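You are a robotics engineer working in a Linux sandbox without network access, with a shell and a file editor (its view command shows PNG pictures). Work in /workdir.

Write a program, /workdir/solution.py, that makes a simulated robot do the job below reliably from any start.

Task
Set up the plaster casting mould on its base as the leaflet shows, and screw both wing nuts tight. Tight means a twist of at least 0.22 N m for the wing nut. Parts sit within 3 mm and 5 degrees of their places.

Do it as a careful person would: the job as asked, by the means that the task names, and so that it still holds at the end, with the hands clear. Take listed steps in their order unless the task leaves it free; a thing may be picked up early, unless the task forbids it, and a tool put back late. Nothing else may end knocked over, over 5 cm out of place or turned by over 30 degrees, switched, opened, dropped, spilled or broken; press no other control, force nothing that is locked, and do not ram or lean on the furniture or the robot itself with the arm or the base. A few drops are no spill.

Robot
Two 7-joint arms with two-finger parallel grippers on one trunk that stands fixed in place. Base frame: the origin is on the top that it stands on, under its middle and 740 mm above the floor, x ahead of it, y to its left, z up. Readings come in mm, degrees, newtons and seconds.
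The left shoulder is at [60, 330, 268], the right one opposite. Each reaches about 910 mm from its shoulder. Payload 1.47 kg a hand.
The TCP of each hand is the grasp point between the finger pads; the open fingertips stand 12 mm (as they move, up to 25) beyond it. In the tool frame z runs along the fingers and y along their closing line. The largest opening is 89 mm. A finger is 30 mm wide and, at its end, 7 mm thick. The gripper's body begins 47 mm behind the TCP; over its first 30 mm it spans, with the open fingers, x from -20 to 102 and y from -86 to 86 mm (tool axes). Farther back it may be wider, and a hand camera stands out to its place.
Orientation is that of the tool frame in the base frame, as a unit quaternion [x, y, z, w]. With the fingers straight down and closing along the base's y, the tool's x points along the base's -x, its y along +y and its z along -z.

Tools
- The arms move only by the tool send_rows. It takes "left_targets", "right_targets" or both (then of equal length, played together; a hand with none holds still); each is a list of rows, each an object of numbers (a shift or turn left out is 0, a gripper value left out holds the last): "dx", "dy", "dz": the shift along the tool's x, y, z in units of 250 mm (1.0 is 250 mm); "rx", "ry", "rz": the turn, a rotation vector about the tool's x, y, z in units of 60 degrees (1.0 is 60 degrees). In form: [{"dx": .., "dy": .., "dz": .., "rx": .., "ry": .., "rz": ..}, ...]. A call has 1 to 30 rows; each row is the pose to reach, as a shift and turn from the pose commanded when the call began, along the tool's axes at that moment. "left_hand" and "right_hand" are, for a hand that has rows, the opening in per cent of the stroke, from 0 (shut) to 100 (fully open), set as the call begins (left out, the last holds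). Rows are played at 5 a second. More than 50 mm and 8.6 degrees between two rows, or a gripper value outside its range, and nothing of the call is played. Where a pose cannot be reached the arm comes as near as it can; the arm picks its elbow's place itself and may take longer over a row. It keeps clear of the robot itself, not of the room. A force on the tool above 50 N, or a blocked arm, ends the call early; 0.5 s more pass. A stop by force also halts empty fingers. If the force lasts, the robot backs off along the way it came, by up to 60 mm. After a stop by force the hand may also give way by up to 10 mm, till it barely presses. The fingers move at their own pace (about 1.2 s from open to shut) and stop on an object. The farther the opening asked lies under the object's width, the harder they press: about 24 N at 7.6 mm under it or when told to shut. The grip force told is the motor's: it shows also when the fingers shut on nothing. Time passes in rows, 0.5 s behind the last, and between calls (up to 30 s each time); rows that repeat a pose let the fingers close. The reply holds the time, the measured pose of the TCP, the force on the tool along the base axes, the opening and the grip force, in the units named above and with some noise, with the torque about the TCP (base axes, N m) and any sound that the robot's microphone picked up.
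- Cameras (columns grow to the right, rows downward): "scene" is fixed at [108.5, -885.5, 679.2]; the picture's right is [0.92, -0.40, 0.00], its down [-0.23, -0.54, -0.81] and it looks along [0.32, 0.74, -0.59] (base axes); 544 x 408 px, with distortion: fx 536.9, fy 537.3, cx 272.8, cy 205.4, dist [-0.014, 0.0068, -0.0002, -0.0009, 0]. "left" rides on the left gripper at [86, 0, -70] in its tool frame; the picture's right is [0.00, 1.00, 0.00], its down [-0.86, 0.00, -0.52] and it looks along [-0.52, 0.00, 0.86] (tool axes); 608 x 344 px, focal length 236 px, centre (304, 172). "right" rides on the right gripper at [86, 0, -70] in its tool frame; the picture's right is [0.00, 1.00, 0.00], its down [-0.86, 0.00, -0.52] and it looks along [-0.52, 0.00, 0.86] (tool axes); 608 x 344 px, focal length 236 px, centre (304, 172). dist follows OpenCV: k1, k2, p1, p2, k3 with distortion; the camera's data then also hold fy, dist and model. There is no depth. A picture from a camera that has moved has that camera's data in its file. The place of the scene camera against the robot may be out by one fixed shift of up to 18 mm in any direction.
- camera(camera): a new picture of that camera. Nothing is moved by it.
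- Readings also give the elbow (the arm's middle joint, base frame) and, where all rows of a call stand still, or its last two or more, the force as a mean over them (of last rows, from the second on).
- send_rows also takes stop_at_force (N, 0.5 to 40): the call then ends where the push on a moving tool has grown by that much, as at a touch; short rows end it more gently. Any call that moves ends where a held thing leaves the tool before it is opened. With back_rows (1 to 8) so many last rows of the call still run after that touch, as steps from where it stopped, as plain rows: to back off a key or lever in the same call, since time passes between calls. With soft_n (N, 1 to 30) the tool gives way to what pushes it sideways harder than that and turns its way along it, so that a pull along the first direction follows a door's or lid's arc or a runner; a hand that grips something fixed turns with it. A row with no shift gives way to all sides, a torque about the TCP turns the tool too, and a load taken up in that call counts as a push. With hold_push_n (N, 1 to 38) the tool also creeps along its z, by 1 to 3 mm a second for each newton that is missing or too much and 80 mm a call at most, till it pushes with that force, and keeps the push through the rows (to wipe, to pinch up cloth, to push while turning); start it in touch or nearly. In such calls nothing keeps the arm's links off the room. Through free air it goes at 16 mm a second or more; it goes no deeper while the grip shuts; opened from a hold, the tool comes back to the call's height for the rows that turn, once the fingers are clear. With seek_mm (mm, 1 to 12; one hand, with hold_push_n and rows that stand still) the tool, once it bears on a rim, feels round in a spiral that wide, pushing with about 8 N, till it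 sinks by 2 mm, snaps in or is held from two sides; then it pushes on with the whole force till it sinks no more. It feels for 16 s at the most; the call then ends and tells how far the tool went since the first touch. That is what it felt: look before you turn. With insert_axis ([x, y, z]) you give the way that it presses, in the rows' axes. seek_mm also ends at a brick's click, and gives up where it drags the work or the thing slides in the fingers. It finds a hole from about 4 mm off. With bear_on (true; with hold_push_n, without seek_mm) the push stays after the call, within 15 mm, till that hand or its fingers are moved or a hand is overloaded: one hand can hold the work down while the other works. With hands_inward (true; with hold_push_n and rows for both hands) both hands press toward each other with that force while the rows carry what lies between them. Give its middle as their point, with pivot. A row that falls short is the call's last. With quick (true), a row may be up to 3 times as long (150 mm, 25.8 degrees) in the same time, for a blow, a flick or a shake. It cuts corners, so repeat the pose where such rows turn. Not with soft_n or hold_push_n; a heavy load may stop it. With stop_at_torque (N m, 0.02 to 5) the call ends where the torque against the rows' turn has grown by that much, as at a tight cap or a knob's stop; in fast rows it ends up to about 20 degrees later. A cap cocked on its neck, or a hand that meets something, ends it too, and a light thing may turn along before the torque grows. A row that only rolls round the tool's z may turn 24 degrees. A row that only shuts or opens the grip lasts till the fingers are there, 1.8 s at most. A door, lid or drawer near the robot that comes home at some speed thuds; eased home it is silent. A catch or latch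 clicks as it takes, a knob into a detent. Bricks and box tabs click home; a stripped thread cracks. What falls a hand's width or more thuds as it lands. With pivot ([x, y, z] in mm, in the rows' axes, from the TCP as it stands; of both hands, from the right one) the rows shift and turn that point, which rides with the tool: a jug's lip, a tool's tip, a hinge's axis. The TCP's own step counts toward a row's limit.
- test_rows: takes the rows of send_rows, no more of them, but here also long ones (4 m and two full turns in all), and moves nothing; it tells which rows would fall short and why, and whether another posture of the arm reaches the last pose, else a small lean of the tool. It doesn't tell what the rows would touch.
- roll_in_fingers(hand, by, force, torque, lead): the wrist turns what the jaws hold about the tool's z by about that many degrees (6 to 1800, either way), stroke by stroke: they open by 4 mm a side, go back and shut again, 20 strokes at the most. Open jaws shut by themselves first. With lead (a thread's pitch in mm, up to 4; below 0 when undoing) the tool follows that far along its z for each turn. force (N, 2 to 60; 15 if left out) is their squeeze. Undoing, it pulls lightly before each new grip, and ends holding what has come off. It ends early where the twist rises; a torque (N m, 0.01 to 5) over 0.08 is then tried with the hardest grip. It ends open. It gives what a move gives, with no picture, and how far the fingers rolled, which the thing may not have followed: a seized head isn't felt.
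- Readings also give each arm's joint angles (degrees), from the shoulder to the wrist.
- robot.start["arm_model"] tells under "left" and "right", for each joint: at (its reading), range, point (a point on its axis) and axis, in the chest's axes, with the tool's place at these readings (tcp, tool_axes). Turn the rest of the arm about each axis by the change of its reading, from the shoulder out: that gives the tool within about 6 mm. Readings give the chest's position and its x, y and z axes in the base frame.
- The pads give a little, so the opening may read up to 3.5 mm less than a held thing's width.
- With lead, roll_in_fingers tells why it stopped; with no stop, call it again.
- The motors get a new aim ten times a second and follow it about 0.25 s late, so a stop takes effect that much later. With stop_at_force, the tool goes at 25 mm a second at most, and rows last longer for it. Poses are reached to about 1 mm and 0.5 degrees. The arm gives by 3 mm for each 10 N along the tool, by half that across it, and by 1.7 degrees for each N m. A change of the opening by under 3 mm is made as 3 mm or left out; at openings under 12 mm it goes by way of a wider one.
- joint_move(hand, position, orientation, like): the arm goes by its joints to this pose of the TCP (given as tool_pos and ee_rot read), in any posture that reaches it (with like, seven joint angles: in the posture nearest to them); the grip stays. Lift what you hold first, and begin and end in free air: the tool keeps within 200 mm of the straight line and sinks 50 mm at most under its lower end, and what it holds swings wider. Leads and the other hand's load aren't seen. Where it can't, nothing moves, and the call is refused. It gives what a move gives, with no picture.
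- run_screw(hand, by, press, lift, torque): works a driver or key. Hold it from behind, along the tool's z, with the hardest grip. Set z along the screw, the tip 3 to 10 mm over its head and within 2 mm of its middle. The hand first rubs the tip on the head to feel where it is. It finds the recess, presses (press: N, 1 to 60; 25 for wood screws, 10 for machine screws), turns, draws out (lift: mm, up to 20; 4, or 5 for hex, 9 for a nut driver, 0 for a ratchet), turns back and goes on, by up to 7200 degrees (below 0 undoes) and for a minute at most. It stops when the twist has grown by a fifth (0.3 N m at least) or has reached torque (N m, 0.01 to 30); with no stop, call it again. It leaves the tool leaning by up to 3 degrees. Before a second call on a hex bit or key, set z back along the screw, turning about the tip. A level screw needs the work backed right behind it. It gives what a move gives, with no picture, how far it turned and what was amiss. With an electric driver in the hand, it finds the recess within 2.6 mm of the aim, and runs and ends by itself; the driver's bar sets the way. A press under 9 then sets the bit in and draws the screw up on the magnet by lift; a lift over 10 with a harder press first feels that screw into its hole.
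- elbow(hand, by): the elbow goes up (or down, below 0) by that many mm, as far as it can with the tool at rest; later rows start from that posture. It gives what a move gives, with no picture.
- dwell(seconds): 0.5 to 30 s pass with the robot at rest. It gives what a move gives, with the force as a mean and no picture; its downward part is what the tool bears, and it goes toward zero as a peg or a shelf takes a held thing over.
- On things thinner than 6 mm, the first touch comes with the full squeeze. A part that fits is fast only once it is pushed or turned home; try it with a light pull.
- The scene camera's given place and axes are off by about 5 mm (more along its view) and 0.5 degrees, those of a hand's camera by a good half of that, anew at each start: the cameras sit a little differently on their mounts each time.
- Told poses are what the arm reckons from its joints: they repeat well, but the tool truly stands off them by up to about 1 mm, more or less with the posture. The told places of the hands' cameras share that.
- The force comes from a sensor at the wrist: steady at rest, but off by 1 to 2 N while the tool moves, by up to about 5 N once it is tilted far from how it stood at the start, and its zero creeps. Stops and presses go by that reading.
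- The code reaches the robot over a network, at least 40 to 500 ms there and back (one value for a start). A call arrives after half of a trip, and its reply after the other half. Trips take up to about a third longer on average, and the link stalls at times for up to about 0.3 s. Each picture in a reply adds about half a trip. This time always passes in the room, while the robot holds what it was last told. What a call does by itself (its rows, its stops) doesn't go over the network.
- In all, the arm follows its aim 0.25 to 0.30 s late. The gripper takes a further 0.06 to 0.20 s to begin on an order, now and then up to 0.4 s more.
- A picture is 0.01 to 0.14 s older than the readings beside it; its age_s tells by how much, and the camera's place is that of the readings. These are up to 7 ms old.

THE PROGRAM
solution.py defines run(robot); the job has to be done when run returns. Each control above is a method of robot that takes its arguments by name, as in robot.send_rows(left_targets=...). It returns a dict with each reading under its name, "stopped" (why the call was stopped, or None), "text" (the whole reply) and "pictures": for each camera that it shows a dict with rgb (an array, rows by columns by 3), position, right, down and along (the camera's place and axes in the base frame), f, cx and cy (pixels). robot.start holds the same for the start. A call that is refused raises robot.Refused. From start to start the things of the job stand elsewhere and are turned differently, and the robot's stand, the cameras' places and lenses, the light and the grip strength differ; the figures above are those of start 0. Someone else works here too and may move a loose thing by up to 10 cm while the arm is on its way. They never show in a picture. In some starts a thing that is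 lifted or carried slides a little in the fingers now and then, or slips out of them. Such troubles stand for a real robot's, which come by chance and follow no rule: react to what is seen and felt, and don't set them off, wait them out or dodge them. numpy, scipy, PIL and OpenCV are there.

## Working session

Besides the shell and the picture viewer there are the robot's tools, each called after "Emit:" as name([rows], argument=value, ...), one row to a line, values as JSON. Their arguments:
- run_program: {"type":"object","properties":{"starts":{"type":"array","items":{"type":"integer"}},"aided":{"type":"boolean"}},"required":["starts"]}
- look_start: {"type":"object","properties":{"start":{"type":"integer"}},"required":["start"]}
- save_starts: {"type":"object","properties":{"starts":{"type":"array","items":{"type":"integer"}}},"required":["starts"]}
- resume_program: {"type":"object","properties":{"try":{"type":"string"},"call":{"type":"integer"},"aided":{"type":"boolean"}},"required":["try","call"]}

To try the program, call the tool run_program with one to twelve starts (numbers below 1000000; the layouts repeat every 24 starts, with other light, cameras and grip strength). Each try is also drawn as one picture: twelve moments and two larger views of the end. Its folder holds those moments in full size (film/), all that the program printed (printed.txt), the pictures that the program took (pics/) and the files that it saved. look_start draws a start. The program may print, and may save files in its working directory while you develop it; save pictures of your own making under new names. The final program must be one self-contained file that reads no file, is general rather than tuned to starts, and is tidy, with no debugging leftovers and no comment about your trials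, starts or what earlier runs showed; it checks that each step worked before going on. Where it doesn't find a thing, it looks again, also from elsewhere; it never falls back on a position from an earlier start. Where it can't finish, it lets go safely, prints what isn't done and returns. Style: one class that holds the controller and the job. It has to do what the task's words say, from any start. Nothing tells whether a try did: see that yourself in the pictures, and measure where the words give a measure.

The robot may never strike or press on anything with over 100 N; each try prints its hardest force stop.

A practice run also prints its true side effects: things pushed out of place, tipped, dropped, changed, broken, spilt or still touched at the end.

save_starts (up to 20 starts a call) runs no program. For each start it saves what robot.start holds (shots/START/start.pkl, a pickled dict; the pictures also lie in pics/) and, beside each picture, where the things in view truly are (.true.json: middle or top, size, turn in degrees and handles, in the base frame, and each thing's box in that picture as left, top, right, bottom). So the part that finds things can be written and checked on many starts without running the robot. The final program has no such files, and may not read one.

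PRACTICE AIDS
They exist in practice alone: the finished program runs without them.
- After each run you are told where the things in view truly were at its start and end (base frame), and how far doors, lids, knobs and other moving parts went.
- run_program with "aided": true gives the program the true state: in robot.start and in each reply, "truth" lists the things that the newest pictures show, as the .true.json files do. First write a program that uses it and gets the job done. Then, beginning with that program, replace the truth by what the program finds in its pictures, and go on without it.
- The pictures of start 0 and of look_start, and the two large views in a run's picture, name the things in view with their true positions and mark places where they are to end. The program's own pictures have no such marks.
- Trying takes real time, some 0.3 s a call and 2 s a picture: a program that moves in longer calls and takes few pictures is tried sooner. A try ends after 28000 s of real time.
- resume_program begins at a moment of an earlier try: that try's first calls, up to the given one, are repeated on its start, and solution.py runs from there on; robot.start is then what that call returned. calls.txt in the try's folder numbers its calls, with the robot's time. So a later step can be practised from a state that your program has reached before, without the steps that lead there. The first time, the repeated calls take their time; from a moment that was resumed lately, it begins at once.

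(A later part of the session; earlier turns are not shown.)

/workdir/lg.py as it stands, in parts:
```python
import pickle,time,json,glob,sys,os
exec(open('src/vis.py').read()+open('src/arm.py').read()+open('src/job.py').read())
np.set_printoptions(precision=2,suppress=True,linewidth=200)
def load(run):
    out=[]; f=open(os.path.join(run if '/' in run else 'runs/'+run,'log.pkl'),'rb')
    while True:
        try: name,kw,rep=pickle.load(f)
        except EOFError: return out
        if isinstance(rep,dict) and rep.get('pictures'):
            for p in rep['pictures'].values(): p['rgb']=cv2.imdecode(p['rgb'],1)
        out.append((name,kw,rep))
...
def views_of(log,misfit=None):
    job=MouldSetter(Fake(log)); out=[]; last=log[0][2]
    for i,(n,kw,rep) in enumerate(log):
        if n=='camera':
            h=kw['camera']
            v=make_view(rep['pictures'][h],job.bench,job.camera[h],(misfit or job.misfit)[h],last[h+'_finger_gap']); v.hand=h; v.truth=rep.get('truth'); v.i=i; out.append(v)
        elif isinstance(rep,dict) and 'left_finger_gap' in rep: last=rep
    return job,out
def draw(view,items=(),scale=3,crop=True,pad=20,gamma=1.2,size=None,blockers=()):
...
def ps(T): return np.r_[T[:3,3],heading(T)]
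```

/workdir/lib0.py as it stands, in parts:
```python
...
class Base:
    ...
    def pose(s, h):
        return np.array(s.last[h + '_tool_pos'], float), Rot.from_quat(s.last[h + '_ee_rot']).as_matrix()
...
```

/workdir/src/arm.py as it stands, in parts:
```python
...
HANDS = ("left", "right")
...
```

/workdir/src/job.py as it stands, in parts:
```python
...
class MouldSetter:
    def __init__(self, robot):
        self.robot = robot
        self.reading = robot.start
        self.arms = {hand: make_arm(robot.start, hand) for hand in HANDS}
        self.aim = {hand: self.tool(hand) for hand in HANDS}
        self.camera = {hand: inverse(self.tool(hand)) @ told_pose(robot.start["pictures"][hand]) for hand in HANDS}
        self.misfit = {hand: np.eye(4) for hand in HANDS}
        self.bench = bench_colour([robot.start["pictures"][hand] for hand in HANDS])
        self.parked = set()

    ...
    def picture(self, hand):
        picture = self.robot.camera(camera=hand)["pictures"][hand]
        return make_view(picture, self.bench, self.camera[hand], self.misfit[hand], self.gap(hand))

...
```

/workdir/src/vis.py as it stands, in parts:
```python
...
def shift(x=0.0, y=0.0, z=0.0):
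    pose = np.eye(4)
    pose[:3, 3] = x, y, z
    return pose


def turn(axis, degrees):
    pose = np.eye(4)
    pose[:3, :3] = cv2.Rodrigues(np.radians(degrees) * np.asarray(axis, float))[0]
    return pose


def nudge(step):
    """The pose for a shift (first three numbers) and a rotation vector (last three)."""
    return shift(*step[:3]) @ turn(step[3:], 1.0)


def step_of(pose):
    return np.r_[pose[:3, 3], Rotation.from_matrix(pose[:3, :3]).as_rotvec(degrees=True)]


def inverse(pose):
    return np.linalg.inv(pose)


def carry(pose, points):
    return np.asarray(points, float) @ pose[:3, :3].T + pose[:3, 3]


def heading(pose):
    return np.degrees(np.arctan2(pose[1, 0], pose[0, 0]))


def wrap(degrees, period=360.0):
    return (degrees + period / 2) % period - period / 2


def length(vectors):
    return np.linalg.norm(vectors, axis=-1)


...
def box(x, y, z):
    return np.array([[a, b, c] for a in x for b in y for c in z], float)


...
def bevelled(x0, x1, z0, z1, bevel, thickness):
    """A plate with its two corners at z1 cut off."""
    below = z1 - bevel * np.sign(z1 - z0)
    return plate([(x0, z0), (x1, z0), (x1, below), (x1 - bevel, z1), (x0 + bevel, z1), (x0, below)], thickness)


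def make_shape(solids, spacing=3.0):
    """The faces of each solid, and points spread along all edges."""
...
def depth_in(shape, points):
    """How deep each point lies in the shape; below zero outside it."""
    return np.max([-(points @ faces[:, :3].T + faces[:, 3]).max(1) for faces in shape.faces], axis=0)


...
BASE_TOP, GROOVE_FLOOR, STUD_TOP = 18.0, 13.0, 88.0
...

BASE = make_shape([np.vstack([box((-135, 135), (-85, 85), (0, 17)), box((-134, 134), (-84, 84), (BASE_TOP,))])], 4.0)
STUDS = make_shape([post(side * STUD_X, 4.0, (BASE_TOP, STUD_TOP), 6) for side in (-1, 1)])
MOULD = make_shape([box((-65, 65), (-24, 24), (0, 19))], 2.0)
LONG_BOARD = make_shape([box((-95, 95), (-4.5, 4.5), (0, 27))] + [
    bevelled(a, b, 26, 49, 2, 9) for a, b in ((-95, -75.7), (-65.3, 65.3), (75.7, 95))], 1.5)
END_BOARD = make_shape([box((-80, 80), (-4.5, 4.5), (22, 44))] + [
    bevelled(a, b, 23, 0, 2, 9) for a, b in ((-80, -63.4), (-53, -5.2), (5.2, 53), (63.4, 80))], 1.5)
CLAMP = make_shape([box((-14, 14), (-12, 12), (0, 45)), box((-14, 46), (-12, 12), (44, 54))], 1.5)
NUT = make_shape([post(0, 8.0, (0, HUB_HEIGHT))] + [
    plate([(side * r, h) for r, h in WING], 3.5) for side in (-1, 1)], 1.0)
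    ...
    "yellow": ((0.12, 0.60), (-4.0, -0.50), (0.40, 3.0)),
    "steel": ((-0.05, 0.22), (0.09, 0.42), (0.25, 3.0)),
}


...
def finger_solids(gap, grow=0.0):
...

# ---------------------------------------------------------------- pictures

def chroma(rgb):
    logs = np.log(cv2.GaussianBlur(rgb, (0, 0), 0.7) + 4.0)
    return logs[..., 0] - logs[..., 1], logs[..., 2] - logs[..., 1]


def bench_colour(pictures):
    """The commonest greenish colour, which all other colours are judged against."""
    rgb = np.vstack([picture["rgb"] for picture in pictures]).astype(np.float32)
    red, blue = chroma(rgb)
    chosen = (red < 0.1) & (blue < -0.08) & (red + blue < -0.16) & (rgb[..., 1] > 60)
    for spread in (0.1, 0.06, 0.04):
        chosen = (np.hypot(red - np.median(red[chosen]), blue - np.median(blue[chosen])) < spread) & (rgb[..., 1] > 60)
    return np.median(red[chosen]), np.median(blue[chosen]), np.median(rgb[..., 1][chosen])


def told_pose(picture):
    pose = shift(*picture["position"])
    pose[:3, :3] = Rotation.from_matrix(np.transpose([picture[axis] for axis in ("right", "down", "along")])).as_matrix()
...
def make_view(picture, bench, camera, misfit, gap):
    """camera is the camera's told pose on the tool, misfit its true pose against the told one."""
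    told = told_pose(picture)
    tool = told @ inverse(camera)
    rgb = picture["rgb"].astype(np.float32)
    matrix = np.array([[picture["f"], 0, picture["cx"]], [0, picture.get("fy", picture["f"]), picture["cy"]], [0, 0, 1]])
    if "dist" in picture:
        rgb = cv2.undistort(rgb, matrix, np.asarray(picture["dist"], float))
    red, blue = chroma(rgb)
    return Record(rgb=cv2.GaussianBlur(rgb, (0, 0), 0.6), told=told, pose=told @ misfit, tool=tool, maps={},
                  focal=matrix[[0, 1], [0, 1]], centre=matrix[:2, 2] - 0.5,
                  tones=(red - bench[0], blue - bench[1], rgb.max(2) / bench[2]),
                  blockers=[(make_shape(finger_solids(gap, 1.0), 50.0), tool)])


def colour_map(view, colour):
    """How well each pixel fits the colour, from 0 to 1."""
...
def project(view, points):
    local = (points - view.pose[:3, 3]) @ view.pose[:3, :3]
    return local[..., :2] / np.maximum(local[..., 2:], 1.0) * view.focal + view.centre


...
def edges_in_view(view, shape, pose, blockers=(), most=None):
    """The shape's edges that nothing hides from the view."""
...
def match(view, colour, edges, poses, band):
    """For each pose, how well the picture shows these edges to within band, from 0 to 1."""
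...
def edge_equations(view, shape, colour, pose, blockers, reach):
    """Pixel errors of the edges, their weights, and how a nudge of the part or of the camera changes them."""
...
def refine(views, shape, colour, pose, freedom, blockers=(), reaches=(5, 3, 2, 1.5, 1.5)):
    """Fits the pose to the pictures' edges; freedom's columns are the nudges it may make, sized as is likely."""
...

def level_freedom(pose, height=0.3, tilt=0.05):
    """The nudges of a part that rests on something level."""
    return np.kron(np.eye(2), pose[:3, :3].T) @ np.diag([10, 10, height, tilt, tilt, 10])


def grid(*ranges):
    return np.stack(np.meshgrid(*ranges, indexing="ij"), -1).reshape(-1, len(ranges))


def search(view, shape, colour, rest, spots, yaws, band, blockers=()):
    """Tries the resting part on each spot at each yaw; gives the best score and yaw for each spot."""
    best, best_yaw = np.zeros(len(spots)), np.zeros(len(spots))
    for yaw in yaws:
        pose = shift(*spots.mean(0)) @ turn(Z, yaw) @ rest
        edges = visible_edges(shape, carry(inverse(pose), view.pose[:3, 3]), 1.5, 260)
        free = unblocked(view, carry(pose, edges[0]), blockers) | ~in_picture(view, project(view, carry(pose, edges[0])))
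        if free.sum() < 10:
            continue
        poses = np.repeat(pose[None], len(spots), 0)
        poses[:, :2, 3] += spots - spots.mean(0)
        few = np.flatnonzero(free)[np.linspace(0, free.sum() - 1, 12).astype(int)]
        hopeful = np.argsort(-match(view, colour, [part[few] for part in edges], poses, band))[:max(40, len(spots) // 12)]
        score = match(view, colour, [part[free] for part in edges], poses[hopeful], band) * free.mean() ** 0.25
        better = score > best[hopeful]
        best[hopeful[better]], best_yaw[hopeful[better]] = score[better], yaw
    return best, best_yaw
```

View /workdir/v/a.png

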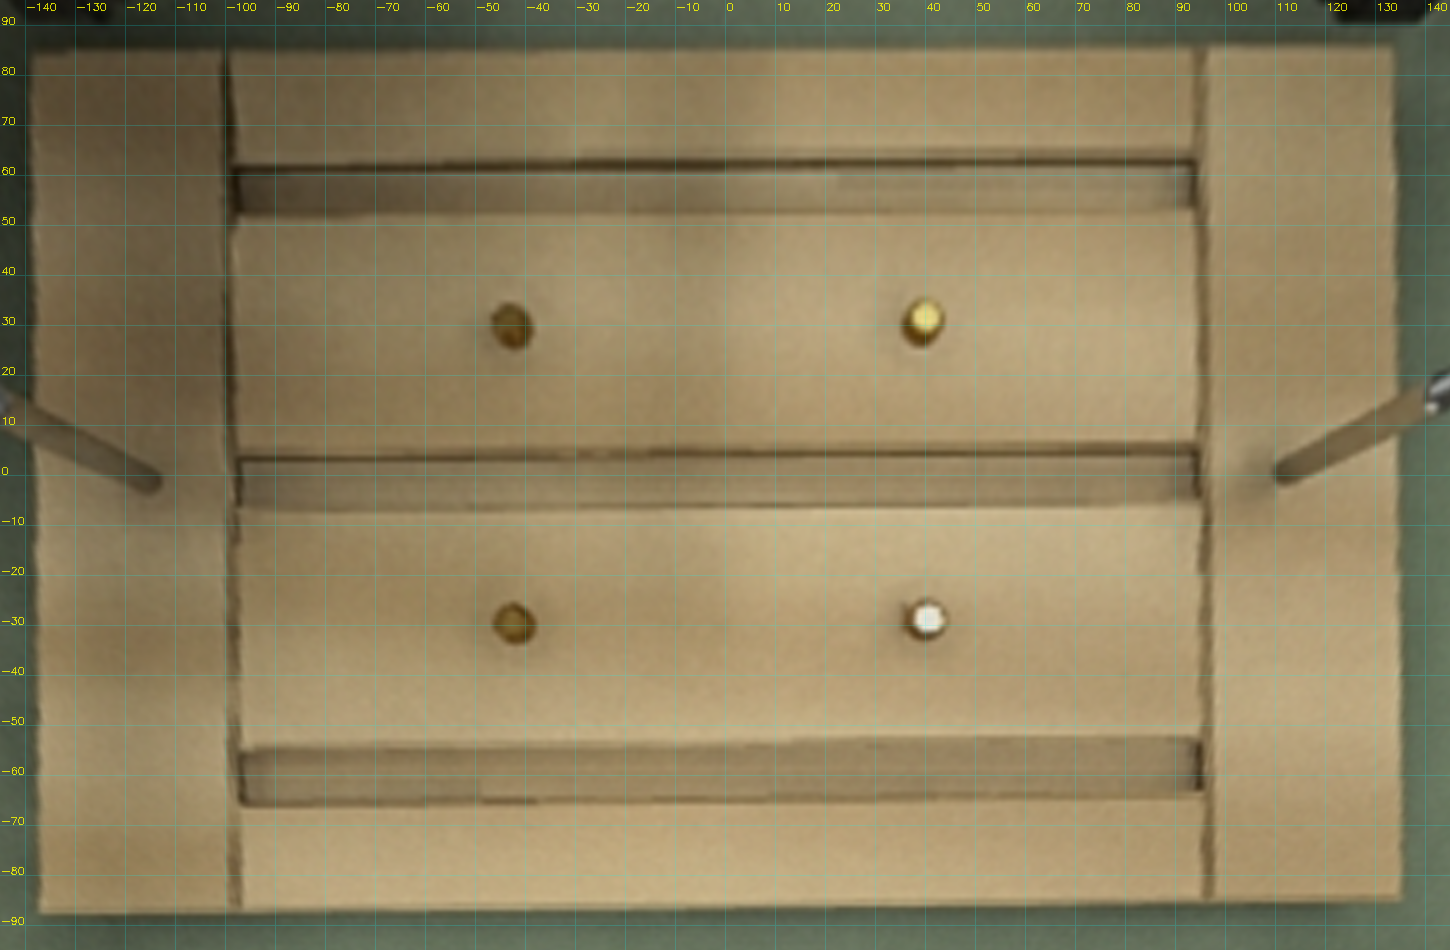

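```bash
cd /workdir; python - <<'EOF'
s=open('src/vis.py').read()
s=s.replace('''BASE = make_shape([np.vstack([box((-135, 135), (-85, 85), (0, 17)), box((-134, 134), (-84, 84), (BASE_TOP,))])], 4.0)''',
'''BASE = make_shape([box((-135, 135), (-85, 85), (0, 16.5)), bevelled(-85, 85, 13, BASE_TOP, 1.5, 193)[:, [1, 0, 2]],
                   bevelled(-135, -96, 13, BASE_TOP, 1.5, 170), bevelled(96, 135, 13, BASE_TOP, 1.5, 170)], 4.0)''')
s=s.replace('''    "steel": ((-0.05, 0.22), (0.09, 0.42), (0.25, 3.0)),
''','''    "steel": ((-0.05, 0.22), (0.09, 0.42), (0.25, 3.0)),
    "white": ((0.02, 0.22), (0.03, 0.35), (1.00, 3.0)),
''')
s=s.replace('''    return np.median(red[chosen]), np.median(blue[chosen]), np.median(rgb[..., 1][chosen])''','''    return np.median(red[chosen]), np.median(blue[chosen])''').replace("rgb.max(2) / bench[2]","rgb.max(2) / 118")
s=s[:s.index('def search(')]
s+='''def plan_map(views, colour, height, corner, size):
    """How well the views agree on the colour over a level plane, in cells of MAP_CELL from the corner on."""
    total, count = np.zeros(size[::-1], np.float32), np.zeros(size[::-1], np.float32)
    for view in views:
        lens = np.array([[view.focal[0], 0, view.centre[0], 0], [0, view.focal[1], view.centre[1], 0], [0, 0, 1, 0]])
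        cells = np.array([[MAP_CELL, 0, corner[0]], [0, MAP_CELL, corner[1]], [0, 0, height], [0, 0, 1]])
        seen, likely = (cv2.warpPerspective(image, lens @ inverse(view.pose) @ cells, tuple(size),
                                            flags=cv2.INTER_LINEAR | cv2.WARP_INVERSE_MAP)
                        for image in (view.clear, view.clear * colour_map(view, colour)))
        total, count = total + likely, count + seen
    return total / (count + 0.05)


def propose(views, kind, rest, area, most):
    """The likeliest poses of a part that lies in the area as rest does, anywhere and turned any way."""
    corners = carry(rest, kind.shape.corners)
    half = int(length(corners[:, :2]).max() / MAP_CELL) + 6
    cells = grid(*[np.arange(-half, half + 1.0) * MAP_CELL] * 2)[:, ::-1]
    heights = np.linspace(corners[:, 2].min() + 1, corners[:, 2].max() - 1.7, 5)
    cuts = [depth_in(kind.shape, carry(inverse(rest), np.c_[cells, 0 * cells[:, 0] + height])) for height in heights]
    best = np.argmax([(cut > -0.3).sum() * (100 + height) for cut, height in zip(cuts, heights)])
    cut = cuts[best].reshape(2 * half + 1, -1)
    inside, around = cut > -0.3, (cut < -1.5) & (cut > -9)
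    template = (inside / inside.sum() - around / around.sum()).astype(np.float32)
    corner = np.array(area[0]) - half * MAP_CELL
    size = (np.subtract(area[1], area[0]) / MAP_CELL).astype(int) + 2 * half + 1
    likely = plan_map(views, kind.colour, heights[best], corner, size)
    yaws = np.linspace(0, 360, 2 * int(np.clip(1.3 * half, 15, 60)), endpoint=False)
    symmetric = abs(template - template[::-1, ::-1]).sum() < 0.2
    score, best_yaw = np.full(size[::-1] - 2 * half, -1.0), np.zeros(size[::-1] - 2 * half)
    for yaw in yaws[:len(yaws) // 2] if symmetric else yaws:
        turned = cv2.warpAffine(template, cv2.getRotationMatrix2D((half, half), -yaw, 1), template.shape)
        fit = cv2.matchTemplate(likely, turned, cv2.TM_CCORR)
        best_yaw[fit > score], score = yaw, np.maximum(fit, score)
    poses = []
    while len(poses) < most and score.max() > 0.15:
        row, column = np.unravel_index(score.argmax(), score.shape)
        poses.append(shift(*np.add(area[0], (column * MAP_CELL, row * MAP_CELL))) @ turn(Z, best_yaw[row, column]) @ rest)
        cv2.circle(score, (int(column), int(row)), 10, -1.0, -1)
    return poses


def judge(views, kind, pose, blockers=()):
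    """How well the views bear out that the part is there, from 0 to 1."""
    scores, weights = [0.0], [8.0]
    for view in views:
        edges = edges_in_view(view, kind.shape, pose, blockers, 400)
        if len(edges[0]) >= 10:
            band = 1.6 * length(pose[:3, 3] - view.pose[:3, 3]) / view.focal[0]
            scores.append(match(view, kind.colour, edges, pose[None], band)[0])
            weights.append(len(edges[0]) / band ** 2)
    return np.average(scores, weights=weights)
'''
s=s.replace('''    red, blue = chroma(rgb)
    return Record(rgb=cv2.GaussianBlur(rgb, (0, 0), 0.6), told=told, pose=told @ misfit, tool=tool, maps={},
                  focal=matrix[[0, 1], [0, 1]], centre=matrix[:2, 2] - 0.5,
                  tones=(red - bench[0], blue - bench[1], rgb.max(2) / 118),
                  blockers=[(make_shape(finger_solids(gap, 1.0), 50.0), tool)])
''','''    red, blue = chroma(rgb)
    fingers = finger_solids(gap, 1.0)
    view = Record(rgb=cv2.GaussianBlur(rgb, (0, 0), 0.6), told=told, pose=told @ misfit, tool=tool, maps={},
                  focal=matrix[[0, 1], [0, 1]], centre=matrix[:2, 2] - 0.5, clear=np.ones_like(red),
                  tones=(red - bench[0], blue - bench[1], rgb.max(2) / 118), blockers=[(make_shape(fingers, 50.0), tool)])
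    for corners in fingers:
        cv2.fillConvexPoly(view.clear, cv2.convexHull(project(view, carry(tool, corners)).astype(np.int32)), 0.0)
    return view
''')
s=s.replace('''# ---------------------------------------------------------------- pictures
''','''# ---------------------------------------------------------------- pictures

MAP_CELL = 2.0

''')
open('src/vis.py','w').write(s)
s=open('src/job.py').read()
s=s.replace('''        self.bench = bench_colour([robot.start["pictures"][hand] for hand in HANDS])
''','''        self.bench = {}
''').replace('''        return make_view(picture, self.bench,''','''        if hand not in self.bench:
            self.bench[hand] = bench_colour([picture, self.robot.start["pictures"][hand]])
        return make_view(picture, self.bench[hand],''')
open('src/job.py','w').write(s)
s=open('lg.py').read()
s=s.replace("            v=make_view(rep['pictures'][h],job.bench,","            if h not in job.bench: job.bench[h]=bench_colour([rep['pictures'][h],log[0][2]['pictures'][h]])\n            v=make_view(rep['pictures'][h],job.bench[h],")
s+='''
TNAME={'mould base':'base','pink bead mould':'pink','blue dentil mould':'blue','long board':'long','end board':'end','clamp block':'clamp','wing nut':'nut','mould leaflet':'leaflet'}
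def true_pose(t):
    n=TNAME.get(t['name']); c=t['centre']; z=t['foot_top_z'][0]
    T=shift(c[0],c[1],z)@turn(Z,t['yaw'])
    if n=='clamp': T=T@shift(-16)
    if n=='nut' and t['tilt']>80: T=T@shift(0,10,8)@turn(X,90)
    return n,T
def all_truth(V):
    d={}
    for v in V:
        for t in v.truth or []: d[(t['name'],tuple(t['centre']))]=t
    return [true_pose(t) for t in d.values() if t['name'] in TNAME]
'''
open('lg.py','w').write(s)
EOF
cat > t4.py <<'EOF'
from lg import *
K={'base':(BASE,'wood',np.eye(4),1),'pink':(MOULD,'pink',np.eye(4),1),'blue':(MOULD,'blue',np.eye(4),1),'long':(LONG_BOARD,'brown',shift(z=6),3),'end':(END_BOARD,'brown',shift(z=6),2),
'clamp':(CLAMP,'yellow',np.eye(4),2),'nut':(NUT,'steel',shift(0,10,8)@turn(X,90),2)}
for run in sorted(glob.glob('runs/01[45]_*'))[:int(sys.argv[1])]:
    job,V=views_of(load(run)); T=all_truth(V)
    print(run)
    for n,(shape,colour,rest,cnt) in K.items():
        kind=Record(shape=shape,colour=colour); t0=time.time()
        P=propose(V[:6],kind,rest,((0,-680),(620,400)),cnt+4); t1=time.time()
        out=[]
        for p in P:
            for fl in ((0,180) if n=='clamp' else (0,)):
                if fl: p=p@shift(16)@turn(Z,180)@shift(-16)
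                q,f=refine(V[:6],shape,colour,p,level_freedom(p),reaches=(4,2.5,1.5))
                d=min((length(q[:2,3]-t[:2,3]),abs(wrap(heading(q)-heading(t),180 if n not in('clamp','nut') else 360))) for m,t in T if m==n)
                out.append('%s%.0f/%.0f f%.2f j%.2f'%('*' if d[0]<6 and d[1]<15 else '',*d,f,judge(V[:6],kind,q)))
        print('  ',n,'%.1f+%.1fs'%(t1-t0,time.time()-t1),' | '.join(out))
EOF
python t4.py 4
```

```text
runs/014_start0
   base 0.3+0.6s *1/0 f0.66 j0.72 | 19/0 f0.45 j0.44 | 20/0 f0.39 j0.35 | 40/1 f0.47 j0.45 | 21/0 f0.28 j0.33
   pink 0.2+0.2s *1/0 f0.65 j0.65 | 23/0 f0.45 j0.42 | 19/0 f0.44 j0.39 | 39/0 f0.36 j0.33 | 43/0 f0.40 j0.38
   blue 0.2+0.2s *2/0 f0.35 j0.49 | 20/0 f0.23 j0.28 | 23/0 f0.18 j0.30 | 41/1 f0.18 j0.25 | 44/1 f0.15 j0.28
   long 0.2+0.9s *2/1 f0.21 j0.54 | *1/0 f0.33 j0.56 | 273/89 f0.18 j0.34 | 259/89 f0.22 j0.39 | 31/0 f0.38 j0.41 | 28/3 f0.22 j0.40 | 31/0 f0.19 j0.43
   end 0.2+0.7s *1/0 f0.59 j0.57 | 283/88 f0.23 j0.46 | 302/88 f0.27 j0.52 | 23/0 f0.40 j0.42 | 267/88 f0.20 j0.39 | 314/85 f0.20 j0.39
   clamp 0.2+0.6s 34/180 f0.43 j0.48 | *2/0 f0.68 j0.75 | *2/0 f0.66 j0.75 | 34/180 f0.42 j0.48 | 34/178 f0.26 j0.41 | *3/1 f0.50 j0.69 | *3/1 f0.46 j0.71 | 34/178 f0.22 j0.48 | 20/11 f0.11 j0.24 | 12/171 f0.20 j0.35 | 52/180 f0.26 j0.26 | 20/0 f0.30 j0.31
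   nut 0.1+0.3s *2/2 f0.54 j0.57 | *6/13 f0.42 j0.56 | 204/167 f0.21 j0.32 | 461/2 f0.43 j0.21 | 241/171 f0.25 j0.22 | 161/166 f0.23 j0.31
runs/014_start15
   base 0.3+0.6s *2/0 f0.72 j0.72 | 22/0 f0.52 j0.42 | 19/0 f0.54 j0.44 | 39/0 f0.65 j0.47 | 60/0 f0.54 j0.45
   pink 0.2+0.2s *2/0 f0.81 j0.84 | 19/0 f0.60 j0.57 | 23/0 f0.62 j0.60 | 39/0 f0.50 j0.49 | 43/0 f0.51 j0.51
   blue 0.2+0.2s *1/0 f0.78 j0.80 | 23/1 f0.52 j0.53 | 18/0 f0.59 j0.61 | 43/1 f0.42 j0.44 | 38/0 f0.52 j0.53
   long 0.2+0.8s *1/0 f0.59 j0.64 | *2/0 f0.66 j0.63 | *2/0 f0.72 j0.63 | 30/0 f0.41 j0.47 | 29/0 f0.35 j0.46 | 262/90 f0.36 j0.39 | 29/0 f0.40 j0.46
   end 0.2+0.7s *3/0 f0.45 j0.53 | 280/89 f0.36 j0.54 | 301/89 f0.20 j0.52 | 221/89 f0.28 j0.50 | 21/0 f0.27 j0.39 | *3/0 f0.42 j0.51
   clamp 0.2+0.6s 31/180 f0.37 j0.45 | *1/1 f0.48 j0.57 | *1/2 f0.48 j0.57 | 31/180 f0.34 j0.45 | *1/1 f0.63 j0.65 | 31/180 f0.34 j0.39 | 30/180 f0.31 j0.40 | *1/0 f0.64 j0.65 | 24/4 f0.12 j0.26 | 7/175 f0.14 j0.31 | 51/172 f0.18 j0.24 | 19/7 f0.16 j0.26
   nut 0.1+0.3s *2/2 f0.64 j0.72 | *1/1 f0.63 j0.66 | 323/154 f0.25 j0.22 | 273/153 f0.20 j0.28 | 310/74 f0.18 j0.26 | 254/92 f0.26 j0.32
runs/014_start17
   base 0.3+0.6s *1/1 f0.63 j0.77 | 20/1 f0.45 j0.49 | 22/1 f0.36 j0.51 | 47/1 f0.48 j0.56 | 41/1 f0.41 j0.50
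   pink 0.2+0.2s *3/1 f0.56 j0.76 | 23/0 f0.42 j0.56 | 19/2 f0.41 j0.51 | 44/1 f0.40 j0.48 | 39/0 f0.31 j0.41
   blue 0.2+0.2s *3/1 f0.71 j0.70 | 20/1 f0.50 j0.51 | 21/2 f0.30 j0.50 | 41/0 f0.41 j0.42 | 42/1 f0.39 j0.41
   long 0.2+0.8s 259/90 f0.34 j0.31 | 274/90 f0.34 j0.32 | *5/0 f0.52 j0.45 | 249/90 f0.27 j0.29 | *4/0 f0.44 j0.54 | 29/0 f0.36 j0.38 | 32/0 f0.32 j0.35
   end 0.2+0.6s *2/1 f0.52 j0.50 | 22/0 f0.38 j0.38 | 18/0 f0.38 j0.37 | 276/89 f0.27 j0.51 | 44/0 f0.32 j0.34 | 295/88 f0.40 j0.56
   clamp 0.2+0.5s 32/178 f0.27 j0.46 | *1/1 f0.44 j0.66 | *1/1 f0.42 j0.65 | 32/178 f0.27 j0.45 | 30/179 f0.35 j0.48 | *3/0 f0.60 j0.74 | *2/1 f0.62 j0.74 | 30/179 f0.37 j0.49 | 20/39 f0.11 j0.23 | 33/142 f0.09 j0.21 | 28/101 f0.14 j0.22 | 6/79 f0.15 j0.26
   nut 0.1+0.3s *4/4 f0.62 j0.73 | *2/5 f0.53 j0.66 | 381/109 f0.41 j0.44 | 610/26 f0.04 j0.16 | 395/155 f0.32 j0.40 | 419/156 f0.32 j0.33
runs/014_start8
   base 0.3+0.6s *2/1 f0.38 j0.55 | 22/0 f0.30 j0.43 | 29/0 f0.39 j0.51 | 44/1 f0.31 j0.41 | 50/1 f0.33 j0.45
   pink 0.2+0.2s *4/0 f0.68 j0.85 | 25/0 f0.43 j0.58 | 17/0 f0.39 j0.55 | 45/0 f0.39 j0.49 | 38/0 f0.32 j0.45
   blue 0.1+0.2s *2/0 f0.46 j0.54 | 21/2 f0.27 j0.45 | 20/0 f0.35 j0.39 | 42/3 f0.21 j0.37 | 41/0 f0.32 j0.34
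   long 0.2+0.8s *4/0 f0.52 j0.53 | *2/0 f0.45 j0.52 | 261/84 f0.14 j0.24 | 33/3 f0.16 j0.37 | 280/88 f0.22 j0.34 | 30/0 f0.32 j0.41 | 217/84 f0.15 j0.25
   end 0.2+0.6s 280/89 f0.37 j0.50 | *6/6 f0.27 j0.39 | 219/88 f0.19 j0.45 | 22/6 f0.18 j0.29 | 300/89 f0.38 j0.55 | 267/85 f0.18 j0.35
   clamp 0.2+0.5s *3/0 f0.44 j0.47 | 31/179 f0.20 j0.28 | 29/179 f0.16 j0.30 | *3/0 f0.41 j0.48 | 36/179 f0.32 j0.38 | *4/1 f0.41 j0.49 | *4/1 f0.39 j0.49 | 36/179 f0.30 j0.36 | 26/100 f0.30 j0.26 | 8/82 f0.32 j0.35 | 26/85 f0.10 j0.20 | 7/100 f0.18 j0.34
   nut 0.1+0.3s *3/4 f0.49 j0.63 | *2/5 f0.38 j0.63 | 318/22 f0.31 j0.36 | 281/71 f0.34 j0.35 | 199/170 f0.35 j0.46 | 245/155 f0.23 j0.39
```

```bash
cd /workdir; python - <<'EOF'
s=open('src/vis.py').read()
s=s.replace('''def level_freedom(''','''def calibrate(views, base):
    """How one camera truly sits against its told pose, from its views of the base; also the base's pose."""
    likely = np.array([10, 10, 10, 3, 3, 3, 0.3, 0.3, 0.3])
    total, misfit = np.zeros(9), np.eye(4)
    for reach in (6, 4, 3, 2, 2, 1.5, 1.5):
        errors, weights, by_part, by_camera = map(np.concatenate, zip(*[
            edge_equations(view, BASE, "wood", base, [(STUDS, base)], reach) for view in views]))
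        slopes = np.c_[by_part[:, [0, 1, 5]], by_camera] * likely
        step = np.linalg.solve(slopes.T @ (slopes * weights[:, None]) + np.eye(9), slopes.T @ (errors * weights) - total)
        total += step
        base, misfit = base @ nudge(np.insert((step * likely)[:3], 2, [0, 0, 0])), misfit @ nudge((step * likely)[3:])
        for view in views:
            view.pose = view.told @ misfit
    return misfit, base


def level_freedom(''')
open('src/vis.py','w').write(s)
s=open('lg.py').read()
s+='''
def calib(job,V,verbose=False):
    kind=Record(shape=BASE,colour='wood')
    p=propose(V[:6],kind,np.eye(4),((0,-680),(620,400)),1)[0]
    p,f=refine(V[:6],BASE,'wood',p,level_freedom(p))
    B={}
    for h in HANDS:
        job.misfit[h],B[h]=calibrate([v for v in V[:12] if v.hand==h],p)
        for v in V:
            if v.hand==h: v.pose=v.told@job.misfit[h]
    return B
'''
open('lg.py','w').write(s)
EOF
cat > t5.py <<'EOF'
from lg import *
for run in sorted(glob.glob('runs/01[45]_*')):
    job,V=views_of(load(run)); T=dict(all_truth(V))
    B=calib(job,V)
    print(run)
    for h in HANDS:
        t=T['base']; out=[]
        for v in V[6:]:
            if v.hand==h:
                q,f=refine([v],BASE,'wood',B[h],level_freedom(B[h]),[(STUDS,B[h])],(2,1.5,1.5)); d=ps(q)-ps(B[h]); out.append('%.2f %.2f %.2f f%.2f'%(d[0],d[1],wrap(d[3]),f))
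        d=ps(B[h])-ps(t)
        print('  ',h[0],step_of(job.misfit[h]),'err %.1f %.1f %.1f'%(d[0],d[1],wrap(d[3],180)),' | '.join(out))
EOF
python t5.py
```

```text
runs/014_start0
   l [-0.93  1.96  6.23 -0.05  0.24 -0.06] err -0.9 -0.2 0.4 -0.00 -0.03 0.02 f0.97 | -0.08 0.27 -0.09 f0.98 | 0.08 -0.01 0.08 f0.95
   r [-0.76 -0.51  0.39  0.05 -0.06 -0.3 ] err -0.4 0.6 0.4 -0.04 -0.04 -0.04 f1.00 | 0.04 0.18 0.04 f0.99 | 0.04 -0.14 0.01 f0.99
runs/014_start15
   l [-1.73 -0.48 -0.34 -0.16  0.09  0.04] err 0.7 0.5 0.4 -0.01 -0.05 0.03 f0.94 | 0.12 0.13 0.00 f0.97 | 0.06 -0.06 -0.05 f0.83
   r [ 1.21 -0.07  4.36  0.04 -0.27 -0.35] err 1.1 -0.1 0.8 -0.05 0.01 -0.01 f1.00 | 0.38 0.10 -0.04 f0.94 | 0.03 0.01 0.05 f0.88
runs/014_start17
   l [ 0.13 -1.91  0.63  0.25  0.16 -0.1 ] err 0.2 -1.3 0.1 0.04 0.05 0.05 f0.98 | -0.09 -0.18 0.03 f0.96 | 0.06 0.09 -0.04 f1.00
   r [-0.67  1.31 -0.65  0.21 -0.17  0.53] err 0.0 -0.8 0.0 0.03 -0.07 0.00 f0.96 | 0.02 0.39 0.01 f0.99 | 0.10 0.02 0.01 f1.00
runs/014_start8
   l [-1.18  3.31  0.13  0.08 -0.03 -0.18] err -0.2 -0.6 0.0 0.04 -0.03 -0.06 f0.99 | -0.14 -0.10 0.04 f0.99 | 0.05 0.16 0.05 f0.98
   r [-3.1   1.81  5.45  0.   -0.27  0.16] err -0.8 0.2 0.0 0.01 -0.05 0.01 f0.98 | -0.07 0.26 -0.02 f0.98 | 0.03 0.13 0.01 f1.00
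runs/015_start25
   l [ 0.52  0.42 -5.61  0.07  0.09 -0.17] err 0.5 0.2 0.0 -0.06 -0.04 0.01 f1.00 | -0.08 0.13 -0.05 f0.91 | 0.14 0.00 0.00 f0.94
   r [-1.51 -1.73  0.67  0.02  0.1  -0.15] err -0.3 0.2 -0.2 0.13 0.06 -0.05 f0.99 | -0.25 -0.34 -0.06 f0.93 | -0.04 0.06 0.08 f0.96
runs/015_start27
   l [ 3.06  2.33 -0.63 -0.14  0.02  0.04] err 0.4 -0.1 -0.3 -0.05 0.06 0.01 f0.99 | 0.50 0.04 -0.05 f0.98 | -0.02 -0.02 0.04 f0.89
   r [-0.81  0.48 -0.99  0.08 -0.3   0.2 ] err 0.1 -1.4 -0.2 -0.07 0.02 0.02 f0.99 | 0.78 0.09 0.03 f0.99 | -0.04 0.02 -0.02 f0.99
runs/015_start29
   l [-0.6   1.45 -2.77 -0.12 -0.22 -0.35] err -0.8 0.5 -0.1 -0.01 -0.03 0.06 f0.95 | -0.04 0.11 -0.05 f0.95 | 0.02 0.04 -0.01 f0.98
   r [ 0.88  1.22  0.63 -0.   -0.    0.37] err 0.3 1.0 -0.1 0.00 -0.07 0.02 f1.00 | -0.03 0.12 0.01 f0.97 | 0.05 -0.05 -0.02 f1.00
runs/015_start30
   l [-0.45 -1.96 -1.62 -0.24  0.29  0.33] err 1.2 0.2 0.3 -0.03 -0.03 -0.04 f0.98 | -0.42 0.12 -0.04 f0.94 | 0.04 0.01 0.02 f0.98
   r [ 1.57  2.83 -1.83  0.13 -0.03 -0.1 ] err 0.1 -0.4 0.3 0.23 -0.08 -0.01 f0.97 | -0.34 -0.08 0.05 f0.94 | 0.04 0.04 0.05 f0.98
runs/015_start34
   l [-1.05  0.37 -0.77  0.08 -0.24  0.12] err 0.3 -0.4 -0.1 -0.08 0.12 0.01 f0.97 | 0.21 -0.02 -0.01 f0.99 | -0.07 -0.11 -0.01 f0.98
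   r [ 1.03  0.78 -1.1   0.18 -0.25  0.11] err -0.9 0.3 -0.1 0.01 0.01 0.02 f0.99 | -0.06 0.25 -0.05 f0.99 | -0.01 0.11 0.01 f1.00
runs/015_start38
   l [-1.08  1.8   0.81  0.15 -0.11 -0.4 ] err -0.0 -0.1 0.0 0.01 -0.03 -0.05 f0.96 | -0.01 0.25 -0.05 f0.97 | 0.15 0.00 0.14 f0.86
   r [ 0.36  0.55  1.12 -0.06  0.3  -0.02] err -0.6 -0.1 0.1 0.02 0.02 0.03 f0.99 | -0.07 0.38 0.04 f0.98 | 0.07 0.03 -0.06 f0.91
runs/015_start42
   l [ 2.31 -0.39 -0.86  0.29  0.06 -0.02] err -1.0 0.9 -0.2 0.07 0.03 0.02 f0.99 | -0.06 -0.12 -0.07 f0.89 | -0.02 0.08 -0.09 f0.96
   r [-1.94 -3.89  0.8   0.02 -0.07 -0.28] err -0.1 2.0 -0.1 0.15 -0.09 -0.02 f0.99 | -0.56 -0.13 -0.03 f0.92 | 0.07 0.08 -0.05 f0.94
runs/015_start43
   l [-0.96  1.46 -2.07  0.   -0.23 -0.14] err 1.1 -0.7 -0.2 -0.05 0.09 0.05 f0.96 | 0.02 0.19 0.03 f0.97 | -0.01 0.04 -0.03 f0.99
   r [ 1.89 -0.58 -3.92 -0.07 -0.13  0.  ] err 0.7 -0.9 -0.2 -0.10 0.12 -0.05 f1.00 | 0.20 -0.17 0.05 f1.00 | -0.03 -0.14 0.00 f1.00
runs/015_start44
   l [ 3.85  0.37  2.86  0.03 -0.18 -0.1 ] err -0.4 -0.7 -0.5 -0.02 0.00 0.02 f0.93 | -0.04 0.19 -0.07 f0.97 | 0.07 0.07 -0.00 f0.95
   r [-2.4  -2.09  2.95 -0.29  0.44 -0.04] err 0.6 -0.1 -0.6 0.06 -0.06 0.02 f0.99 | -0.16 -0.14 -0.00 f0.97 | 0.10 0.06 -0.00 f0.96
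runs/015_start46
   l [-1.93 -0.68 -5.31  0.24  0.26 -0.03] err -0.0 1.0 0.2 0.03 0.15 -0.01 f0.99 | 0.27 -0.07 0.08 f0.91 | -0.08 -0.03 -0.03 f0.87
   r [-2.09  0.28 -0.73  0.17 -0.15 -0.15] err 0.9 0.9 0.3 -0.02 0.00 0.06 f0.97 | 0.08 -0.10 -0.04 f0.98 | -0.04 -0.06 -0.04 f0.97
```

```bash
cd /workdir; cat > t6.py <<'EOF'
from lg import *
ims=[]
for run in ('014_start8','014_start17','014_start0'):
    job,V=views_of(load(run)); B=calib(job,V)
    for h in (53,48):
        m=plan_map(V,'brown',h,(150,-620),np.array([200,320]))
        ims.append(cv2.cvtColor((np.clip(m,0,1)*255).astype(np.uint8),8))
    if run=='014_start8': W=V
a=np.hstack(ims)
b=np.hstack([draw(W[4],scale=1),cv2.cvtColor((colour_map(W[4],'brown')*255).astype(np.uint8),8)])[:,:1200]
c=np.hstack([draw(W[6],scale=1),cv2.cvtColor((colour_map(W[6],'brown')*255).astype(np.uint8),8)])[:,:1200]
cv2.imwrite('v/a.png',np.vstack([a,b,c]))
EOF
python t6.py
```

```text
(no output)
```

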